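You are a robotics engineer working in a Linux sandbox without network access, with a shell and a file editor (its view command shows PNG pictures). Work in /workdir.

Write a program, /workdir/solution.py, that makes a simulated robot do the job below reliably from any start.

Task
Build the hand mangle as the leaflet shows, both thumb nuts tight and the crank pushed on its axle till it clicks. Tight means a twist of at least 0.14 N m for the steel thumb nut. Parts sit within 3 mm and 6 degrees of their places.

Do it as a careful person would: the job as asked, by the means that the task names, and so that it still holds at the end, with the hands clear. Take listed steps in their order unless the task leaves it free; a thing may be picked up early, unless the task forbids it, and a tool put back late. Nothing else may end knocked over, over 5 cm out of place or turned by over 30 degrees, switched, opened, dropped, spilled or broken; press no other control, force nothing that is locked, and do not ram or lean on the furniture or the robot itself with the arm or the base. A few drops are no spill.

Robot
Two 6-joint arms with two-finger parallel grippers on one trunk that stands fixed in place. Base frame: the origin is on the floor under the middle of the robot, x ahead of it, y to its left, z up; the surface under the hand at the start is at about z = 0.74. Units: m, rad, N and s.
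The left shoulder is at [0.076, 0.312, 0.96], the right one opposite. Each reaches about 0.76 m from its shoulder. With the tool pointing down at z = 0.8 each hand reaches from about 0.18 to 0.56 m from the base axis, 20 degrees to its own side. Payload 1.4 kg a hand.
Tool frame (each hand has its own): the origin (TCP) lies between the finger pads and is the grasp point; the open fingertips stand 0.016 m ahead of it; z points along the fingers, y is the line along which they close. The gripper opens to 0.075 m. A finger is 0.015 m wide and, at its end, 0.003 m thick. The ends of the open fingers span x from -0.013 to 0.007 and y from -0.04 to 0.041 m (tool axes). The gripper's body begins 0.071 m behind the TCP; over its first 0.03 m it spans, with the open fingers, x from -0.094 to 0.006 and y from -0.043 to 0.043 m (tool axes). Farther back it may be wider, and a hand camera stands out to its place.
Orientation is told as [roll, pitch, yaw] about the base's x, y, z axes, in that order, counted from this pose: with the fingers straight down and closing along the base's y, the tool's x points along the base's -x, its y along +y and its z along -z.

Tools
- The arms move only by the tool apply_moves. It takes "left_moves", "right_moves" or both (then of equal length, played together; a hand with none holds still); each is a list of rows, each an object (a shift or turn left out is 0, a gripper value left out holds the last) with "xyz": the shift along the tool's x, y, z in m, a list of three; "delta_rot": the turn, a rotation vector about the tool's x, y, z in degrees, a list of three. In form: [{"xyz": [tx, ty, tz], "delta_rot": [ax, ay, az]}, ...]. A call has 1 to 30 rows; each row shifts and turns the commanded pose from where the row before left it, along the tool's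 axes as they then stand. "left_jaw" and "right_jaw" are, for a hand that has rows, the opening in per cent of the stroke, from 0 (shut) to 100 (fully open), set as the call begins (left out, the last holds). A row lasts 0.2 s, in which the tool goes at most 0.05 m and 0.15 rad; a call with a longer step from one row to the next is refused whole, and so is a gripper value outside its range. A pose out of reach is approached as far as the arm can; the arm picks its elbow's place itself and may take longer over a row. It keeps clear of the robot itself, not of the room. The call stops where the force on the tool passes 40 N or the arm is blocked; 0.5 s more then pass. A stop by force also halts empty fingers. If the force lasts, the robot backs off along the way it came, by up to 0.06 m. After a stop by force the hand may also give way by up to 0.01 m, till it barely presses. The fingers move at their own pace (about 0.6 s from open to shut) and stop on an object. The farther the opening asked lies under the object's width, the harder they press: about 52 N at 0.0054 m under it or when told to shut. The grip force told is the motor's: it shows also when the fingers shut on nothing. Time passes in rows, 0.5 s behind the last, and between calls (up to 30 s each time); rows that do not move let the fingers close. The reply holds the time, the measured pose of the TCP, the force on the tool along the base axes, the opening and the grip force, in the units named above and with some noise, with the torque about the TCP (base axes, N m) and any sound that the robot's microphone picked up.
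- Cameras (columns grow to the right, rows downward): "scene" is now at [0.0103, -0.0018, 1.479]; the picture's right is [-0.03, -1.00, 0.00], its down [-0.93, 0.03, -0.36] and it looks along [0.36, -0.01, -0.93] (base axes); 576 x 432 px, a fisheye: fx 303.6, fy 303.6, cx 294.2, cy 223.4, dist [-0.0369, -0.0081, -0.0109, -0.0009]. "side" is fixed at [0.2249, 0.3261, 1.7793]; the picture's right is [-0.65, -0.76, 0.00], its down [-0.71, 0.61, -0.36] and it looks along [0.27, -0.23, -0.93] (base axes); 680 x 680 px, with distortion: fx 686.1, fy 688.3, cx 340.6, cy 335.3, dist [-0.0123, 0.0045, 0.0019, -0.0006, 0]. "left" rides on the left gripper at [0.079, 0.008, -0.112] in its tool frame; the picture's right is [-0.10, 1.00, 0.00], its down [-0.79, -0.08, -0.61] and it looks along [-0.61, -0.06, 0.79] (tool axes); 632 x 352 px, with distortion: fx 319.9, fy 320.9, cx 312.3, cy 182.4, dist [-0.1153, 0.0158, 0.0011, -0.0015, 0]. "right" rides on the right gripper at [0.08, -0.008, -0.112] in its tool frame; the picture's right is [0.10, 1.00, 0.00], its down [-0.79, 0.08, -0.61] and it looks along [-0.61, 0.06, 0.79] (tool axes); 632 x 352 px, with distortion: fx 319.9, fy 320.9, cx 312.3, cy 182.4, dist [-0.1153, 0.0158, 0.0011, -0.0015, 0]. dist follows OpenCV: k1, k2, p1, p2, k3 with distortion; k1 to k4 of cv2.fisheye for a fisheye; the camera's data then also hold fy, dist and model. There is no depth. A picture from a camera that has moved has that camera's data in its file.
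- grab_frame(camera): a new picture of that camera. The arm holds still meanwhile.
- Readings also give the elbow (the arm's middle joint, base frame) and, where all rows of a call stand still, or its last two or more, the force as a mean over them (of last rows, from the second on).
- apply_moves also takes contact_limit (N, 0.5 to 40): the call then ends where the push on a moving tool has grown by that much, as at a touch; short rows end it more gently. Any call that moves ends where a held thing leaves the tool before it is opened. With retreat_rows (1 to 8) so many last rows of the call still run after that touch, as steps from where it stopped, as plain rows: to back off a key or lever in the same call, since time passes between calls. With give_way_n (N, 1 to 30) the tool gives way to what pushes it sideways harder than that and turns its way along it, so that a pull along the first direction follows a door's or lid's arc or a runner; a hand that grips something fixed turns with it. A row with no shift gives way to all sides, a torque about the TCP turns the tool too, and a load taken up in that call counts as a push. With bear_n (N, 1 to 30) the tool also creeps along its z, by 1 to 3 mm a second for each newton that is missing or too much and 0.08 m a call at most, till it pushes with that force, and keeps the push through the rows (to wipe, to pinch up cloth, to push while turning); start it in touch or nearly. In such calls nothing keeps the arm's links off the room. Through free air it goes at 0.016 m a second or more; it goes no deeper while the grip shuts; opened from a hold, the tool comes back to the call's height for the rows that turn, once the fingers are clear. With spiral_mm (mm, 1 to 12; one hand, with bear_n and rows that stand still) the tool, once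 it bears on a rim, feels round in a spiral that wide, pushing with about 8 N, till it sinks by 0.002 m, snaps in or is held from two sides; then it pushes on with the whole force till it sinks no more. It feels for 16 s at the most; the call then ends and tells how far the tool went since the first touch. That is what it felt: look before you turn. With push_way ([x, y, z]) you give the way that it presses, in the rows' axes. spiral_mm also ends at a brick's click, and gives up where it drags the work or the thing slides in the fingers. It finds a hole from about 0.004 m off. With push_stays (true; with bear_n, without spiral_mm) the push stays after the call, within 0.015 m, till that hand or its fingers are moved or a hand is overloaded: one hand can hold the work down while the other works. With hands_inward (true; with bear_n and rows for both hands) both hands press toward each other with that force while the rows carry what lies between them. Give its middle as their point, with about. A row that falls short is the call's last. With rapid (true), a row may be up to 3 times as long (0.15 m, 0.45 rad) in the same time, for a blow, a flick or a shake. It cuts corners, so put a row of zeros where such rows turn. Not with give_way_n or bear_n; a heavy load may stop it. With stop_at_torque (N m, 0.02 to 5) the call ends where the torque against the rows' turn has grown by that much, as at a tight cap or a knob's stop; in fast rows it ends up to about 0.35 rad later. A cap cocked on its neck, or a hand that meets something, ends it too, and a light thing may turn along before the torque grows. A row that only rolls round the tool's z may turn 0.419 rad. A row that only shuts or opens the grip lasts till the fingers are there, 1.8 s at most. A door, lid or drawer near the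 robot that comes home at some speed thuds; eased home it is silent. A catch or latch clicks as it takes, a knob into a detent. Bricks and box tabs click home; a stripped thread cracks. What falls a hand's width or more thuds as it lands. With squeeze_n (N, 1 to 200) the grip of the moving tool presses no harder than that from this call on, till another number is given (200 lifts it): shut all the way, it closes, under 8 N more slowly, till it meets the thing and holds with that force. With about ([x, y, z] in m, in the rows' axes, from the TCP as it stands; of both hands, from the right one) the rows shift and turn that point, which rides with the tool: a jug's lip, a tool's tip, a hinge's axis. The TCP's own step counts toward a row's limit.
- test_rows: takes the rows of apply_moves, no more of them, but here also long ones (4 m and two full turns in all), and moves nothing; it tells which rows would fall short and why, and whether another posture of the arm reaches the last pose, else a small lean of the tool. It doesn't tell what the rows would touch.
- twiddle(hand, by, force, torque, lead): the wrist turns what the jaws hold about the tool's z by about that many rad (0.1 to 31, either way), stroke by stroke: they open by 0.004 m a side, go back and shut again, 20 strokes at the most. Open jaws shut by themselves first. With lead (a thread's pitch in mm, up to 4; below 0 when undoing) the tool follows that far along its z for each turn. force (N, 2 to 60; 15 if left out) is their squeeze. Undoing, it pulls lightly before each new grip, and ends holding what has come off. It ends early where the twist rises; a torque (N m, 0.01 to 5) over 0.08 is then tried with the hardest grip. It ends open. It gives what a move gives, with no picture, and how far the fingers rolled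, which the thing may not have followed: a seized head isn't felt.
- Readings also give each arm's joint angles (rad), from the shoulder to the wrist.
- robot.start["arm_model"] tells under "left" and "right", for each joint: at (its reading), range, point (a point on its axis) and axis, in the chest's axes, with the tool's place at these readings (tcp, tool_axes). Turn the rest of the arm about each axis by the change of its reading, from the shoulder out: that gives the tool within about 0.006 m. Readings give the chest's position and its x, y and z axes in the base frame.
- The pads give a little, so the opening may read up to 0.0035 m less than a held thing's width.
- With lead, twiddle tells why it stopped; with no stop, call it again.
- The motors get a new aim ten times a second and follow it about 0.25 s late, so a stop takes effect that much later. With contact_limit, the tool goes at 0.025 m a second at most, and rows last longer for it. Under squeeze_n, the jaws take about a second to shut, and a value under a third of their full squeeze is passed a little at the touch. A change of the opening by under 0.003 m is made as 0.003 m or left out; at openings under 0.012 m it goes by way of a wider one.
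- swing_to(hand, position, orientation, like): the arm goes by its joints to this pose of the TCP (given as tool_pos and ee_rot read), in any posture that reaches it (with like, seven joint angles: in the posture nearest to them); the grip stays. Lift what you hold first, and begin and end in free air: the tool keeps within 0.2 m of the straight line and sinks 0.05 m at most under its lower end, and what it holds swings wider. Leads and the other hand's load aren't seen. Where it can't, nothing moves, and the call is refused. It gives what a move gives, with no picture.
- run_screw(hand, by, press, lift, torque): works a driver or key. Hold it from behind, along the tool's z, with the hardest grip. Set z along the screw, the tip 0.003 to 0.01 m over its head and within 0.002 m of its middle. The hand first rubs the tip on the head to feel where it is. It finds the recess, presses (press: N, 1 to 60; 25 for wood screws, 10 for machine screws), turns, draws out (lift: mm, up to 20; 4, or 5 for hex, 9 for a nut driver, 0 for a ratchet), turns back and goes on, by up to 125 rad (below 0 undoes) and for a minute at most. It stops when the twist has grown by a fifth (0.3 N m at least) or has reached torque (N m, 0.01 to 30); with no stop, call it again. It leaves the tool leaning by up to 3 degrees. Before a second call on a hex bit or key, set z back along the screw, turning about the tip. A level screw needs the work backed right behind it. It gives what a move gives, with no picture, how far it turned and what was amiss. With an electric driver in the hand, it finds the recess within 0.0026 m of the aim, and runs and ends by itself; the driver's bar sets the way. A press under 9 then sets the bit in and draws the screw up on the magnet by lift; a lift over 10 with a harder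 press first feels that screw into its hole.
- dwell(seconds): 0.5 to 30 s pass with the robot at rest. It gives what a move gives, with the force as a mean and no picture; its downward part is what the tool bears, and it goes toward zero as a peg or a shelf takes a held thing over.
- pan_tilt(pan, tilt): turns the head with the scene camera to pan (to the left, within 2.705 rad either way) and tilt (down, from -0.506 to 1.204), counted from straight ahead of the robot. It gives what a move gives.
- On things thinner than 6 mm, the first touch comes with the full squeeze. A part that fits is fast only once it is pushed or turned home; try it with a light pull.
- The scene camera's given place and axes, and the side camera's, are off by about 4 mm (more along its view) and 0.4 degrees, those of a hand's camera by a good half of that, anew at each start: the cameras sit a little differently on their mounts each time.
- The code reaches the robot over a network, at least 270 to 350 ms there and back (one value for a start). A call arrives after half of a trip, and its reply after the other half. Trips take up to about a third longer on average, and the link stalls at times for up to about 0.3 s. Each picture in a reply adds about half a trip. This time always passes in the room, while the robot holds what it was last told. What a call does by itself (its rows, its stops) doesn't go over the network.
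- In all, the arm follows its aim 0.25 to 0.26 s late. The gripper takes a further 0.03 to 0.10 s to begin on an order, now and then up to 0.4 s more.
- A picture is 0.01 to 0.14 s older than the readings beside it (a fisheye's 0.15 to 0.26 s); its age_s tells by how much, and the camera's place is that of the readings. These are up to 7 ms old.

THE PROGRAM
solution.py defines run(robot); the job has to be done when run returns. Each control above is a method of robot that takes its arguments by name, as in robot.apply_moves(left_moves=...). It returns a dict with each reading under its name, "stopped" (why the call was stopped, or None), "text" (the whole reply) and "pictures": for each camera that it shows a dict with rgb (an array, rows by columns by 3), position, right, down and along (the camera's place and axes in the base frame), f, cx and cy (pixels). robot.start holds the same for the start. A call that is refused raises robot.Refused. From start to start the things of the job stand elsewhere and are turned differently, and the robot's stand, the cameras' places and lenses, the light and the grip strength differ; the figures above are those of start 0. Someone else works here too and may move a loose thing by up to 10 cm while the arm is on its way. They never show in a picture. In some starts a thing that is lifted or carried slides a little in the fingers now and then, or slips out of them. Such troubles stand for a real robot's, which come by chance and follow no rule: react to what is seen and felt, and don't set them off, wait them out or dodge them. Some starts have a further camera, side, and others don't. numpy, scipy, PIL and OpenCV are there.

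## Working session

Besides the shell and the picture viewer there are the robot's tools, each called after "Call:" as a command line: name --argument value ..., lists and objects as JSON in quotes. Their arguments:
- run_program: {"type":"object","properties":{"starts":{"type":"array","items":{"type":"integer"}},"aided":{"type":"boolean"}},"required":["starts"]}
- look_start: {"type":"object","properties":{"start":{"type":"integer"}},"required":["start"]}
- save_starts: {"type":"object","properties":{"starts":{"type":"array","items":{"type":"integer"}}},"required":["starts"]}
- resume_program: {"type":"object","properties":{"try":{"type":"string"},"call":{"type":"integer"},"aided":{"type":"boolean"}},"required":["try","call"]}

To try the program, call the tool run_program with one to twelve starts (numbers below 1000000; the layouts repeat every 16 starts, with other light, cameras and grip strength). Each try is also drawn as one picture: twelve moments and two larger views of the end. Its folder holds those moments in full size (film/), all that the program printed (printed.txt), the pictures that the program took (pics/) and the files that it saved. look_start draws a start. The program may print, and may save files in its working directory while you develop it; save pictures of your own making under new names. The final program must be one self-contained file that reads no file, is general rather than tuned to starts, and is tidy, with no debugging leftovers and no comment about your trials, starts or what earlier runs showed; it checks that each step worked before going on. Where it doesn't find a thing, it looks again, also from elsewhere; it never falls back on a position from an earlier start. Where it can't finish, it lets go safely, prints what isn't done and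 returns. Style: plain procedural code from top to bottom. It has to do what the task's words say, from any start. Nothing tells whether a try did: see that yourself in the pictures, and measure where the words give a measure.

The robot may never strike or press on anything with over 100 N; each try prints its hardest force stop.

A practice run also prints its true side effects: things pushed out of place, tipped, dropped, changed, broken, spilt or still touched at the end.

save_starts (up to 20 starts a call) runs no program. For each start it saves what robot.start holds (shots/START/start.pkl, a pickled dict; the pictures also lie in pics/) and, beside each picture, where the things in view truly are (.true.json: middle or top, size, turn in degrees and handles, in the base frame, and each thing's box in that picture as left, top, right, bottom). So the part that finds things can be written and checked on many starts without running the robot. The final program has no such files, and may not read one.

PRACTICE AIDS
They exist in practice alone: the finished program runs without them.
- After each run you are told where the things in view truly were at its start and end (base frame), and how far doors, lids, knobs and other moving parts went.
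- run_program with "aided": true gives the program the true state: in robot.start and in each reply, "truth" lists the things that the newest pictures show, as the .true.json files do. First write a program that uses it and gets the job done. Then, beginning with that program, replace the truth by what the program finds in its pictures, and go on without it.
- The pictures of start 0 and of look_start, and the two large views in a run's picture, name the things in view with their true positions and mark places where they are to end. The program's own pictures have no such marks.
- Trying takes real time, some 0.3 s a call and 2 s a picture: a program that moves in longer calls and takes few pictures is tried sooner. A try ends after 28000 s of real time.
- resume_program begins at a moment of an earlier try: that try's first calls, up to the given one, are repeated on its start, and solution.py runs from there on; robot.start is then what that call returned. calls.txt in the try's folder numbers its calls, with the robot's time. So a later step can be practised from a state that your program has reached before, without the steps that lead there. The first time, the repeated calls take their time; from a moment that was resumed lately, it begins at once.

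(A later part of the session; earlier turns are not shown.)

```bash
cd /workdir; wc -l src/*.py; ls; ls runs 2>/dev/null
```

```text
   152 src/a_geometry.py
   172 src/b_shapes.py
   162 src/c_belief.py
   359 src/d_seeing.py
   333 src/d_spotting.py
   370 src/e_moving.py
   248 src/f_planning.py
    62 src/g_start.py
   181 src/h_handling.py
    74 src/i_pressing.py
    50 src/i_screwing.py
   240 src/j_building.py
    29 src/k_run.py
  2432 total
__pycache__
dev
mk
pics
runs
shots
solution.py
src
start0
v
002_start0
003_start0
004_start0
005_start0
005_start3
005_start5
006_start0
006_start3
006_start5
007_start1
007_start10
007_start11
007_start2
007_start3
007_start4
007_start5
007_start6
007_start8
007_start9
008_start0
008_start12
008_start15
008_start7
009_start1
009_start12
009_start3
009_start7
010_start1
010_start7
011_start1
011_start7
012_start1
012_start7
013_start1
013_start12
013_start2
013_start3
013_start5
013_start7
014_start1
014_start12
014_start2
014_start3
014_start5
014_start7
015_start0
015_start1
015_start10
015_start2
015_start3
015_start4
015_start5
015_start6
015_start7
015_start8
015_start9
```

```bash
cd /workdir; cat src/a_geometry.py src/b_shapes.py src/c_belief.py
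```

```text
"""Builds the hand mangle.

Everything is reckoned in the frame of the work board: the origin lies on the board under the middle of the
mangle's base, x points away from the robot, y along the rollers, z up. Shapes are given in mm, poses in m.
"""
import itertools
import os

os.environ.setdefault("OMP_NUM_THREADS", "1")
os.environ.setdefault("OPENBLAS_NUM_THREADS", "1")

import cv2
import numpy as np
from scipy.spatial import ConvexHull
from scipy.spatial.transform import Rotation

cv2.setNumThreads(1)
MM = 1e-3
DEG = np.pi / 180
EX, EY, EZ = np.eye(3)


# ---------------------------------------------------------------- poses (single or stacked)

def unit(v):
    return v / np.maximum(np.linalg.norm(v, axis=-1, keepdims=True), 1e-12)


def pose(R=np.eye(3), p=(0, 0, 0)):
    T = np.zeros(np.broadcast_shapes(np.shape(R)[:-2], np.shape(p)[:-1]) + (4, 4))
    T[..., :3, :3], T[..., :3, 3], T[..., 3, 3] = R, p, 1
    return T


def shift(p):
    return pose(p=p)


def at(x=0, y=0, z=0):
    return shift(np.array([x, y, z]) * MM)


def spin(v):
    v = np.array(v, float)
    return pose(Rotation.from_rotvec(v.reshape(-1, 3)).as_matrix().reshape(v.shape[:-1] + (3, 3)))


def turn(axis, angle):
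    return spin(np.multiply.outer(angle, axis))


def twist(x):
    return pose(spin(x[..., 3:])[..., :3, :3], x[..., :3])


def untwist(T):
    v = Rotation.from_matrix(T[..., :3, :3].reshape(-1, 3, 3)).as_rotvec()
    return np.concatenate([T[..., :3, 3], v.reshape(T.shape[:-2] + (3,))], -1)


def inv(T):
    R = np.swapaxes(T[..., :3, :3], -1, -2)
    return pose(R, -(R @ T[..., :3, 3:])[..., 0])


def move(T, P):
    P = np.asarray(P)
    if P.ndim == 1:
        return T[..., :3, :3] @ P + T[..., :3, 3]
    return P @ np.swapaxes(T[..., :3, :3], -1, -2) + T[..., None, :3, 3]


def adjoint(T):
    R, p = T[:3, :3], T[:3, 3]
    return np.block([[R, np.cross(p, R.T).T], [np.zeros((3, 3)), R]])


def bend(a, b):
    """The shortest turn that takes direction a into direction b."""
    axis = np.cross(a, b)
    return turn(unit(axis), np.arctan2(np.linalg.norm(axis), np.dot(a, b)))


def about(point, R):
    return shift(point) @ R @ shift(-np.asarray(point))


def grid(*axes):
    return np.stack(np.meshgrid(*axes, indexing='ij'), -1).reshape(-1, len(axes))


def products(*sets):
    out = np.eye(4)[None]
    for s in sets:
        out = (out[:, None] @ np.reshape(s, (1, -1, 4, 4))).reshape(-1, 4, 4)
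    return out


def turns(axis, n):
    return turn(axis, np.arange(n) * 2 * np.pi / n)


# ---------------------------------------------------------------- the arms' kinematics

SIDE = {'left': 1, 'right': -1}
OTHER = {'left': 'right', 'right': 'left'}
DOWN = turn(EY, np.pi)
Q_LOW = np.array([-2.583, -1.535, 0.035, -1.535, 0.035, -2.059])
Q_HIGH = np.array([3.019, 2.059, 3.054, 1.535, 3.106, 2.059])
FLANGE = at(166.3, 0, -44) @ turn(EY, np.pi / 2)


def chain(hand, q):
    """The frames of elbow, wrist and tool at the joint angles q, in the robot's base frame."""
    s = SIDE[hand]
    upper = at(60, 300 * s, 960) @ turn(EZ, -s * q[..., 0]) @ at(20) @ turn(EY, q[..., 1])
    elbow = upper @ at(z=264) @ turn(EY, q[..., 2] - np.pi / 2)
    wrist = elbow @ at(245, 0, 60) @ turn(EY, q[..., 3])
    return elbow, wrist, wrist @ at(74) @ turn(EZ, s * (q[..., 4] - np.pi / 2)) @ turn(EX, -s * q[..., 5]) @ FLANGE


def forward(hand, q):
    return chain(hand, q)[2]


def inverse(hand, T):
    """Joint angles for the tool poses T, and the room left to the nearest limit (rad; negative: out of reach)."""
    s = SIDE[hand]
    F = T @ inv(FLANGE)
    W = F[..., :3, 3] - [0.06, 0.3 * s, 0.96]
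    swing = np.arctan2(W[..., 1], W[..., 0])
    R = turn(EZ, -swing) @ F
    pitch, yaw = np.arctan2(-R[..., 2, 0], R[..., 0, 0]), np.arcsin(R[..., 1, 0].clip(-1, 1))
    roll = np.arctan2(-R[..., 1, 2], R[..., 1, 1])
    r, h = np.hypot(W[..., 0], W[..., 1]) - 0.02 - 0.074 * np.cos(pitch), W[..., 2] + 0.074 * np.sin(pitch)
    a, b = 0.264, np.hypot(0.245, 0.06)
    c = (r * r + h * h - a * a - b * b) / (2 * a * b)
    knee = np.arccos(c.clip(-1, 1))
    q1 = np.arctan2(r, h) - np.arctan2(b * np.sin(knee), a + b * np.cos(knee))
    q2 = knee + np.arctan2(0.06, 0.245)
    q = np.stack([-s * swing, q1, q2, pitch - q1 - q2 + np.pi / 2, np.pi / 2 + s * yaw, -s * roll], -1)
    return q, np.minimum(np.minimum(q - Q_LOW, Q_HIGH - q).min(-1), (0.97 - c) * 1.5)


def jacobian(hand, q, point=(0, 0, 0)):
    """How a point of the tool shifts and how the tool turns (base axes) with each joint."""
    T = forward(hand, np.asarray(q)[..., None, :] + np.eye(7, 6) * 1e-6) @ shift(point)
    D = T[..., :6, :, :] - T[..., 6:, :, :]
    S = D[..., :3, :3] @ np.swapaxes(T[..., 6:, :3, :3], -1, -2)
    return np.swapaxes(np.concatenate([D[..., :3, 3], S[..., [2, 0, 1], [1, 2, 0]]], -1), -1, -2) / 1e-6


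# ---------------------------------------------------------------- shapes, made of convex pieces

GLOSSY = ('steel', 'grey')


def hull(points, colour, blunt=0):
    """A convex piece. The edges of a blunt one are rounded and count for less in a picture."""
    V = np.array(points, float) * MM
    H = ConvexHull(V)
    planes, face = np.unique(H.equations.round(7) + 0., axis=0, return_inverse=True)
    edges = [(*V[np.delete(corners, k)], planes[face[i], :3], planes[face[j], :3])
             for i, corners in enumerate(H.simplices) for k, j in enumerate(H.neighbors[i])
             if i < j and planes[face[i], :3] @ planes[face[j], :3] < 0.9999]
    V = V[H.vertices]
    mid = (V.min(0) + V.max(0)) / 2
    return dict(V=V, planes=planes, edges=edges, colour=colour, blunt=blunt, faces=H.points[H.simplices],
                mid=mid, radius=np.linalg.norm(V - mid, axis=1).max())


def box(x, y, z, colour, blunt=0):
    return hull(grid(x, y, z), colour, blunt)


def circle(r, h, centre=(0, 0), axis=2, n=28):
    a = np.arange(n) * 2 * np.pi / n
    return np.roll(np.c_[centre[0] + r * np.cos(a), centre[1] + r * np.sin(a), np.full(n, h)], axis + 1, axis=1)


def rod(profile, colour, centre=(0, 0), axis=2):
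    return hull(np.vstack([circle(r, h, centre, axis) for r, h in profile]), colour)


def outside(pieces, P):
    """How far the points P lie outside the pieces, at least."""
    return np.min([(P @ c['planes'][:, :3].T + c['planes'][:, 3]).max(-1) for c in pieces], axis=0)


def shape(pieces, holes=(), step=3):
    """Pieces with points along their edges. A row of 'edges' holds place, direction, the two faces' normals,
    weight, sort (0 a corner, 1 a crease, 2 the rim of a hole, 3 a line on a round surface), spacing and gloss."""
    rows = []
    for c in pieces:
        for a, b, m, n in c['edges']:
            length = np.linalg.norm(b - a)
            count = max(1, round(min(length / MM / step, 6 + length / MM / step / 2)))
            rows += [np.r_[a + (t + .5) / count * (b - a), (b - a) / length, m, n, 1 / (1 + c['blunt']),
                           3 * (m @ n > .93), length / count, c['colour'] in GLOSSY] for t in range(count)]
    E = np.array(rows)
    out, side = unit(E[:, 6:9] + E[:, 9:12]), unit(E[:, 6:9] - E[:, 9:12])
    over, left, right = (outside(pieces, E[:, :3] + 2e-4 * d) < 0 for d in (out, side, -side))
    crease = over & (left != right) & (E[:, 13] == 0)
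    E[crease, 13] = 1
    E = E[crease | ~(over | left | right)]
    for r, h, centre, axis, sign in holes:
        C = circle(r, h, centre, axis, 16) * MM
        normal, outward = np.eye(3)[axis] * sign, unit(C - C.mean(0))
        E = np.vstack([E, np.c_[C, np.cross(normal, outward), [normal] * 16, -outward, [[1, 2, r * MM * .4, 0]] * 16]])
    V = np.vstack([c['V'] for c in pieces])
    mid = (V.min(0) + V.max(0)) / 2
    return dict(pieces=pieces, edges=E, V=V, mid=mid, radius=np.linalg.norm(V - mid, axis=1).max())


def skin(pieces, step):
    """Points all over the pieces' surfaces, about step mm apart."""
    P = [c['V'] for c in pieces]
    for corners in np.concatenate([c['faces'] for c in pieces]):
        n = int(np.linalg.norm(corners - np.roll(corners, 1, 0), axis=1).max() / MM / step * 2) + 1
        w = grid(np.arange(n + 1), np.arange(n + 1))
        w = w[w.sum(1) <= n] / n
        P.append(np.c_[w, 1 - w.sum(1)] @ corners)
    P = np.vstack(P)
    P = P[outside(pieces, P) > -1e-5]
    P = P[np.argsort(-np.linalg.norm(P - P.mean(0), axis=1))]
    return P[np.unique(np.floor(P / MM / step + .5), axis=0, return_index=True)[1]]


BOTH = (1, -1)
BOARD_X, BOARD_Y, TABLE_X, TABLE_Z = (-249, 99), (-384.5, 361.3), -285, -11
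FRAME_JIGS, ROLLER_JIGS, APRON_JIG, BAR_JIG = (-20, 55), (341, 277), -255, (-190, -10)
STUD_X, STUD_Y, STUD_TOP, BASE_TOP, FRAME_TOP, SOCKET_X = 17.5, 97, 158, 22, 116, -55


def board_shape():
    P = [box(BOARD_X, BOARD_Y, (TABLE_Z, 0), 'brown')]
    for s in BOTH:
        P += [box((x + 9 * s, x + 15.8 * s), (171, 219), (0, 12), 'wood') for x in FRAME_JIGS]
        P += [box((-65 + 52 * e, -65 + 68 * e), (y + 16.4 * s, y + 21.3 * s), (0, 8), 'wood')
              for y in ROLLER_JIGS for e in BOTH]
        P += [box((-15 + 61 * s, -15 + 68.6 * s), (-30, 30), (0, 7), 'wood'),
              box((-45, 15), (131.2 * s, 138.7 * s), (0, 7), 'wood'),
              box((-35, 35), (APRON_JIG + 6.6 * s, APRON_JIG + 13.4 * s), (0, 12.2), 'wood')]
    return shape(P, step=4)


def base_shape():
    P = [box((-75, 44), (-129, 129), (0, BASE_TOP), 'wood', 9)]
    for s in BOTH:
        P += [hull([(x, STUD_Y * s + e * y, BASE_TOP + z) for x in (-27, 27)
                    for y, z in ((8.6, 0), (14, 0), (14, 6), (10.4, 6), (8.6, 3))], 'green', 1) for e in BOTH]
        P += [box((28.8 * s, 31.5 * s), (-50, 50), (BASE_TOP, 27), 'wood', 1),
              box((SOCKET_X + 6.7 * s, SOCKET_X + 12.9 * s), (-58, 58), (BASE_TOP, 36), 'wood'),
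              box((SOCKET_X - 6.7, SOCKET_X + 6.7), (50.7 * s, 58 * s), (BASE_TOP, 36), 'wood'),
              rod([(3, BASE_TOP), (3, STUD_TOP - 1), (2, STUD_TOP)], 'steel', (STUD_X * s, STUD_Y * s))]
    return shape(P)


def frame_shape():
    P = [box((7.2 * s, 28 * s), (-7.8, 7.8), (0, 94), 'green') for s in BOTH]
    return shape(P + [box((-7.2, 7.2), (-7.8, 7.8), (0, 22), 'green')], [(3.7, 94, (STUD_X, 0), 2, 1)], 2)


def bearing_shape(colour, upper):
    """An H of two flanges and a web with a V groove; the upper one is upside down and has a pin."""
    P = []
    cheek = ((13, 0), (9.8, 0), (8.5, 3), (8.5, 15.7), (9.8, 18.7), (13, 18.7))
    for s in BOTH:
        parts = [[(s * x, y, z) for y in (-13, 13) for x, z in ((0, 0), (5.3, 0), (6.6, 3), (6.6, 18.7), (0, 12.1))]]
        parts += [[(s * x, e * y, z) for y, z in cheek for x in (13, 6.6 if z else 5.3)] for e in BOTH]
        P += [hull([(x, y, 18.7 - z if upper else z) for x, y, z in part], colour) for part in parts]
    if upper:
        P.append(rod([(4, 18.7), (4, 25.7), (2.5, 27.7)], colour))
    return shape(P, step=1.5)


def roller_shape(colour, long_end):
    return shape([rod([(17, -83), (17, 83)], colour, axis=1)] +
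                 [rod([(6, 83 * s), (6, (end - 1.5) * s), (4.5, end * s)], 'steel', axis=1)
                  for s, end in ((1, 115), (-1, long_end))], step=2.5)


def pan_shape():
    P = [box((-26.2, 26.2), (-79.2, 79.2), (0, 1.5), 'grey')]
    for s in BOTH:
        P += [box((26.2 * s, 27.8 * s), (-80.8, 80.8), (0, 18), 'grey'),
              box((-26.2, 26.2), (79.2 * s, 80.8 * s), (0, 18), 'grey')]
    return shape(P)


def finger_shape(s):
    knuckle = [(x, s * y, -11) for x in (-26, 6.5) for y in (0, 7.5)]
    tip = [(x, s * y, 16) for x in (-6.5, 6.5) for y in (0, 2.8)]
    root = [(x, s * y, z) for x in (-72, 6.5) for y in (4.4, 25) for z in (-53, -62)]
    return shape([hull(tip + knuckle, 'black'), hull(knuckle + root, 'black', 3)])


SHAPES = dict(
    board=board_shape(), base=base_shape(), frame=frame_shape(), pan=pan_shape(),
    lower_bearing=bearing_shape('brass', False), upper_bearing=bearing_shape('black', True),
    lower_roller=roller_shape('cream', 115), upper_roller=roller_shape('blue', 138),
    buffer=shape([rod([(8.9, 0), (10.1, 6), (10.1, 10), (8.9, 16)], 'red')],
                 [(4.6, 16, (0, 0), 2, 1), (4.6, 0, (0, 0), 2, -1)], 1.5),
    bar=shape([box((-27, 27), (-112, 112), (0, 14), 'wood')],
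              [(3.8, 14, (STUD_X * s, STUD_Y * s), 2, 1) for s in BOTH]),
    nut=shape([rod([(6, 0), (6, 6)], 'steel'), rod([(12, 6), (12, 17)], 'steel')],
              [(3.3, 17, (0, 0), 2, 1), (3.3, 0, (0, 0), 2, -1)], 1.5),
    apron=shape([box((-6, 6), (-50, 50), (0, 47.5), 'wood'), box((-19.7, 19.7), (-74.7, 74.7), (47.5, 55.7), 'wood', 1)]),
    crank=shape([rod([(12, 0), (12, -21)], 'red', axis=1), box((-11.6, 11.6), (-18.4, -11.7), (-71.4, -9.6), 'red', 1),
                 rod([(12, -18.4), (12, -58), (10, -60)], 'wood', (-60, 0), 1)], [(7.6, 0, (0, 0), 1, 1)], 2))
FINGERS = {s: finger_shape(s) for s in BOTH}
PALM = shape([box((-94, 8), (-48, 48), (-101, -64), 'black')], step=50)
WRIST = shape([rod([(40, -101), (52, -150), (52, -260)], 'black', (-44, 0)), box((0, 100), (-18, 18), (-140, -104), 'black')], step=900)
FOREARM = shape([hull([(x, y, x / 4 + z) for x in (-40, 290) for y in (-48, 48) for z in (-55, 55)], 'white')], step=900)
HAND_ZONE = shape([box((-130, 135), (-88, 88), (-290, -65), 'white'),
                   hull([*grid((-130, 45), (-88, 88), [-65]), *grid((-40, 40), (-70, 70), [45])], 'white')], step=900)
LEAFLET = hull([(x + z * .25, y, z) for x in (122, 300) for y in (-290, 330) for z in (-11, 320)], 'white')
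ROOM = shape([box((-280, 900), (-900, 900), (-60, TABLE_Z), 'wood'), LEAFLET,
              box((-280, 400), (-900, -500), (-11, 45), 'white')], step=900)
UNKNOWN = shape([box((-290, 120), (-460, 400), (-11, 35), 'white')], step=900)
TRUNK = shape([box((-200, 155), (-375, 375), (820, 890), 'black'), box((-200, 70), (-80, 80), (0, 1600), 'black')] +
              [box((0, 125), (245 * s, 355 * s), (890, 1010), 'black') for s in BOTH], step=900)


# ---------------------------------------------------------------- what is known: one Kalman filter
# Its state holds where the robot stands, how each arm and camera differs from its readings, and where each
# thing lies. A thing's pose is given on the board or, while it is held, in the tool.

KINDS = dict(base='base', pan='pan', frame_1='frame', frame_2='frame', lower_bearing_1='lower_bearing',
             lower_bearing_2='lower_bearing', lower_roller='lower_roller', upper_roller='upper_roller',
             upper_bearing_1='upper_bearing', upper_bearing_2='upper_bearing', buffer_1='buffer', buffer_2='buffer',
             bar='bar', nut_1='nut', nut_2='nut', apron='apron', crank='crank')
AXIS = dict(nut=EZ, buffer=EZ, lower_roller=EY, upper_roller=EY)
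SKIN = {kind: skin(SHAPES[kind]['pieces'], max(5, SHAPES[kind]['radius'] / MM / 10)) for kind in set(KINDS.values())}
ARM_TERMS = dict(zero=([0] * 6, [15, 25, 25, 45, 45, 45]), flex=([0, -12, -5, -35, -80, 0], [1, 15, 15, 30, 60, 40]),
                 play=([-2, -1, 0, 0, -1, -.5], [1.5] * 6), mount=([0] * 6, [9, 5, 5, 6, 12, 2]),
                 eye=([0] * 6, [3, 3, 3, 4, 4, 4]), drift=([0] * 6, [.8, .8, .8, 2.5, 2.5, 2.5]))
SLOT = {key: np.arange(6) + 6 * i for i, key in
        enumerate(['stand', 'head', *itertools.product(SIDE, ARM_TERMS), *KINDS])}
SAG = np.array([2, 2, -4, 12, 1, 8]) * 1e-3
DRAG = np.array([7, 20, 13, 10, 10, 10]) * 1e-3
STIFFNESS = np.array([80, 80, 80, 13, 10, 10])
WEIGHT_AT = np.array([-40, 0, -100]) * MM
world = {}
things = {}
arms = {}
album = []


def begin(start):
    """Sets up the filter from the first readings."""
    n = 6 * len(SLOT)
    world.update(X=np.zeros(n), P=np.eye(n) * 1e-6, stand=at(-550, 0, -751), home=None, last={}, misses=[], clicks=0, stopped=False)
    things.clear()
    album.clear()
    for hand in SIDE:
        tool = read_tool(start, hand)
        q = inverse(hand, tool)[0]
        arms[hand] = dict(q=q, aim=q, seen_at=q, opening=start[hand + '_opening'], lag=np.array([SAG + DRAG, SAG - DRAG]),
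                          sighted=False, adrift=False, busy=False, lens=start['pictures'][hand],
                          eye=inv(tool) @ read_camera(start['pictures'][hand]))
        for term, (mean, spread) in ARM_TERMS.items():
            forget((hand, term), np.array(spread) * 1e-3)
            world['X'][SLOT[hand, term]] = np.array(mean) * 1e-3


def read_tool(reply, hand):
    return pose(Rotation.from_euler('xyz', reply[hand + '_ee_rot']).as_matrix(), reply[hand + '_tool_pos']) @ DOWN


def read_camera(picture):
    u, _, v = np.linalg.svd(np.array([picture['right'], picture['down'], picture['along']], float).T)
    return pose(u @ v, picture['position'])


def spread(mm, mrad):
    return np.r_[np.ones(3) * mm, np.ones(3) * mrad] * 1e-3


def forget(key, sigma):
    i = SLOT[key]
    world['X'][i] = world['P'][i] = world['P'][:, i] = 0
    world['P'][i, i] = np.square(sigma)


def loosen(key, sigma):
    world['P'][SLOT[key], SLOT[key]] += np.square(sigma)


def own_doubt(kind, T, sigma):
    """The covariance of a shape's twist, from the spread of its middle along the axes that T is given in."""
    A = adjoint(pose(T[:3, :3].T, SHAPES[kind]['mid']))
    return A @ np.diag(np.square(sigma)) @ A.T


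def unsettle(name, sigma):
    """Allows for a thing having moved, along the axes of the board or of the hand that holds it."""
    world['P'][np.ix_(SLOT[name], SLOT[name])] += own_doubt(KINDS[name], own_pose(name), sigma)


def put(name, T, sigma, hand=None, seat=None):
    """Takes a thing to be at T; sigma is along the axes of the board, or of the hand that holds it.
    A thing that is built in also has its seat."""
    things[name] = dict(T=T, hand=hand, seat=seat)
    if not hand:
        world['last'][name] = T
    forget(name, sigma)
    world['P'][np.ix_(SLOT[name], SLOT[name])] = own_doubt(KINDS[name], T, sigma)


def stand(X=None):
    """The robot's base frame on the board."""
    return twist((world['X'] if X is None else X)[..., SLOT['stand']]) @ world['stand']


def table():
    """The place where the board was found, seen from where it is now."""
    return at() if world['home'] is None else stand() @ inv(world['home'])


def arm_frame(hand, X):
    shoulder = at(60, 300 * SIDE[hand], 960)
    return stand(X) @ shoulder @ twist(X[..., SLOT[hand, 'mount']]) @ inv(shoulder)


def joint_error(hand, q, lag, X):
    lever = jacobian(hand, q, WEIGHT_AT)[..., 2, :]
    return X[..., SLOT[hand, 'zero']] + X[..., SLOT[hand, 'flex']] * lever + X[..., SLOT[hand, 'play']] * np.tanh(lag / .003)


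def tool(hand, q=None, X=None):
    """Where the tool truly is when the joints read q."""
    X, arm = world['X'] if X is None else X, arms[hand]
    q = arm['q'] if q is None else q
    true = q + joint_error(hand, q, arm['aim'] - arm['q'], X)
    return arm_frame(hand, X) @ forward(hand, true) @ twist(X[..., SLOT[hand, 'drift']])


def joints(hand, T, exact=True):
    """The joint readings that bring the tool to T, and the room left to the joints' limits."""
    X, arm = world['X'], arms[hand]
    true, room = inverse(hand, inv(arm_frame(hand, X)) @ T @ inv(twist(X[SLOT[hand, 'drift']])))
    q = true - joint_error(hand, arm['q'], arm['aim'] - arm['q'], X)
    if exact:
        q = true - joint_error(hand, q, arm['aim'] - arm['q'], X)
    return q, np.minimum(np.minimum(q - Q_LOW, Q_HIGH - q).min(-1), room + .05)


def own_pose(name, X=None):
    return things[name]['T'] @ twist((world['X'] if X is None else X)[SLOT[name]])


def where(name):
    hand = things[name]['hand']
    return tool(hand) @ own_pose(name) if hand else own_pose(name)


def held(hand):
    return next((name for name, thing in things.items() if thing['hand'] == hand), None)


def lost():
    """Where the things were last that are missing now; they may still be there."""
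    return {name: T for name, T in world['last'].items() if name not in things}


def built_in():
    return [name for name, thing in things.items() if thing['seat'] is not None]


def jolt(mm):
    """Allows for a shift of the base in its jig, with all that is built on it."""
    A = np.zeros((len(world['X']), 6))
    for name in {'base', *built_in()} & things.keys():
        A[SLOT[name]] = adjoint(inv(own_pose(name))) * np.array([1, 1, 0, 0, 0, 7]) * mm * MM
    world['P'] += A @ A.T


def shape_of(name):
    return SHAPES[KINDS[name]]


def middle(name):
    return move(where(name), shape_of(name)['mid'])
```

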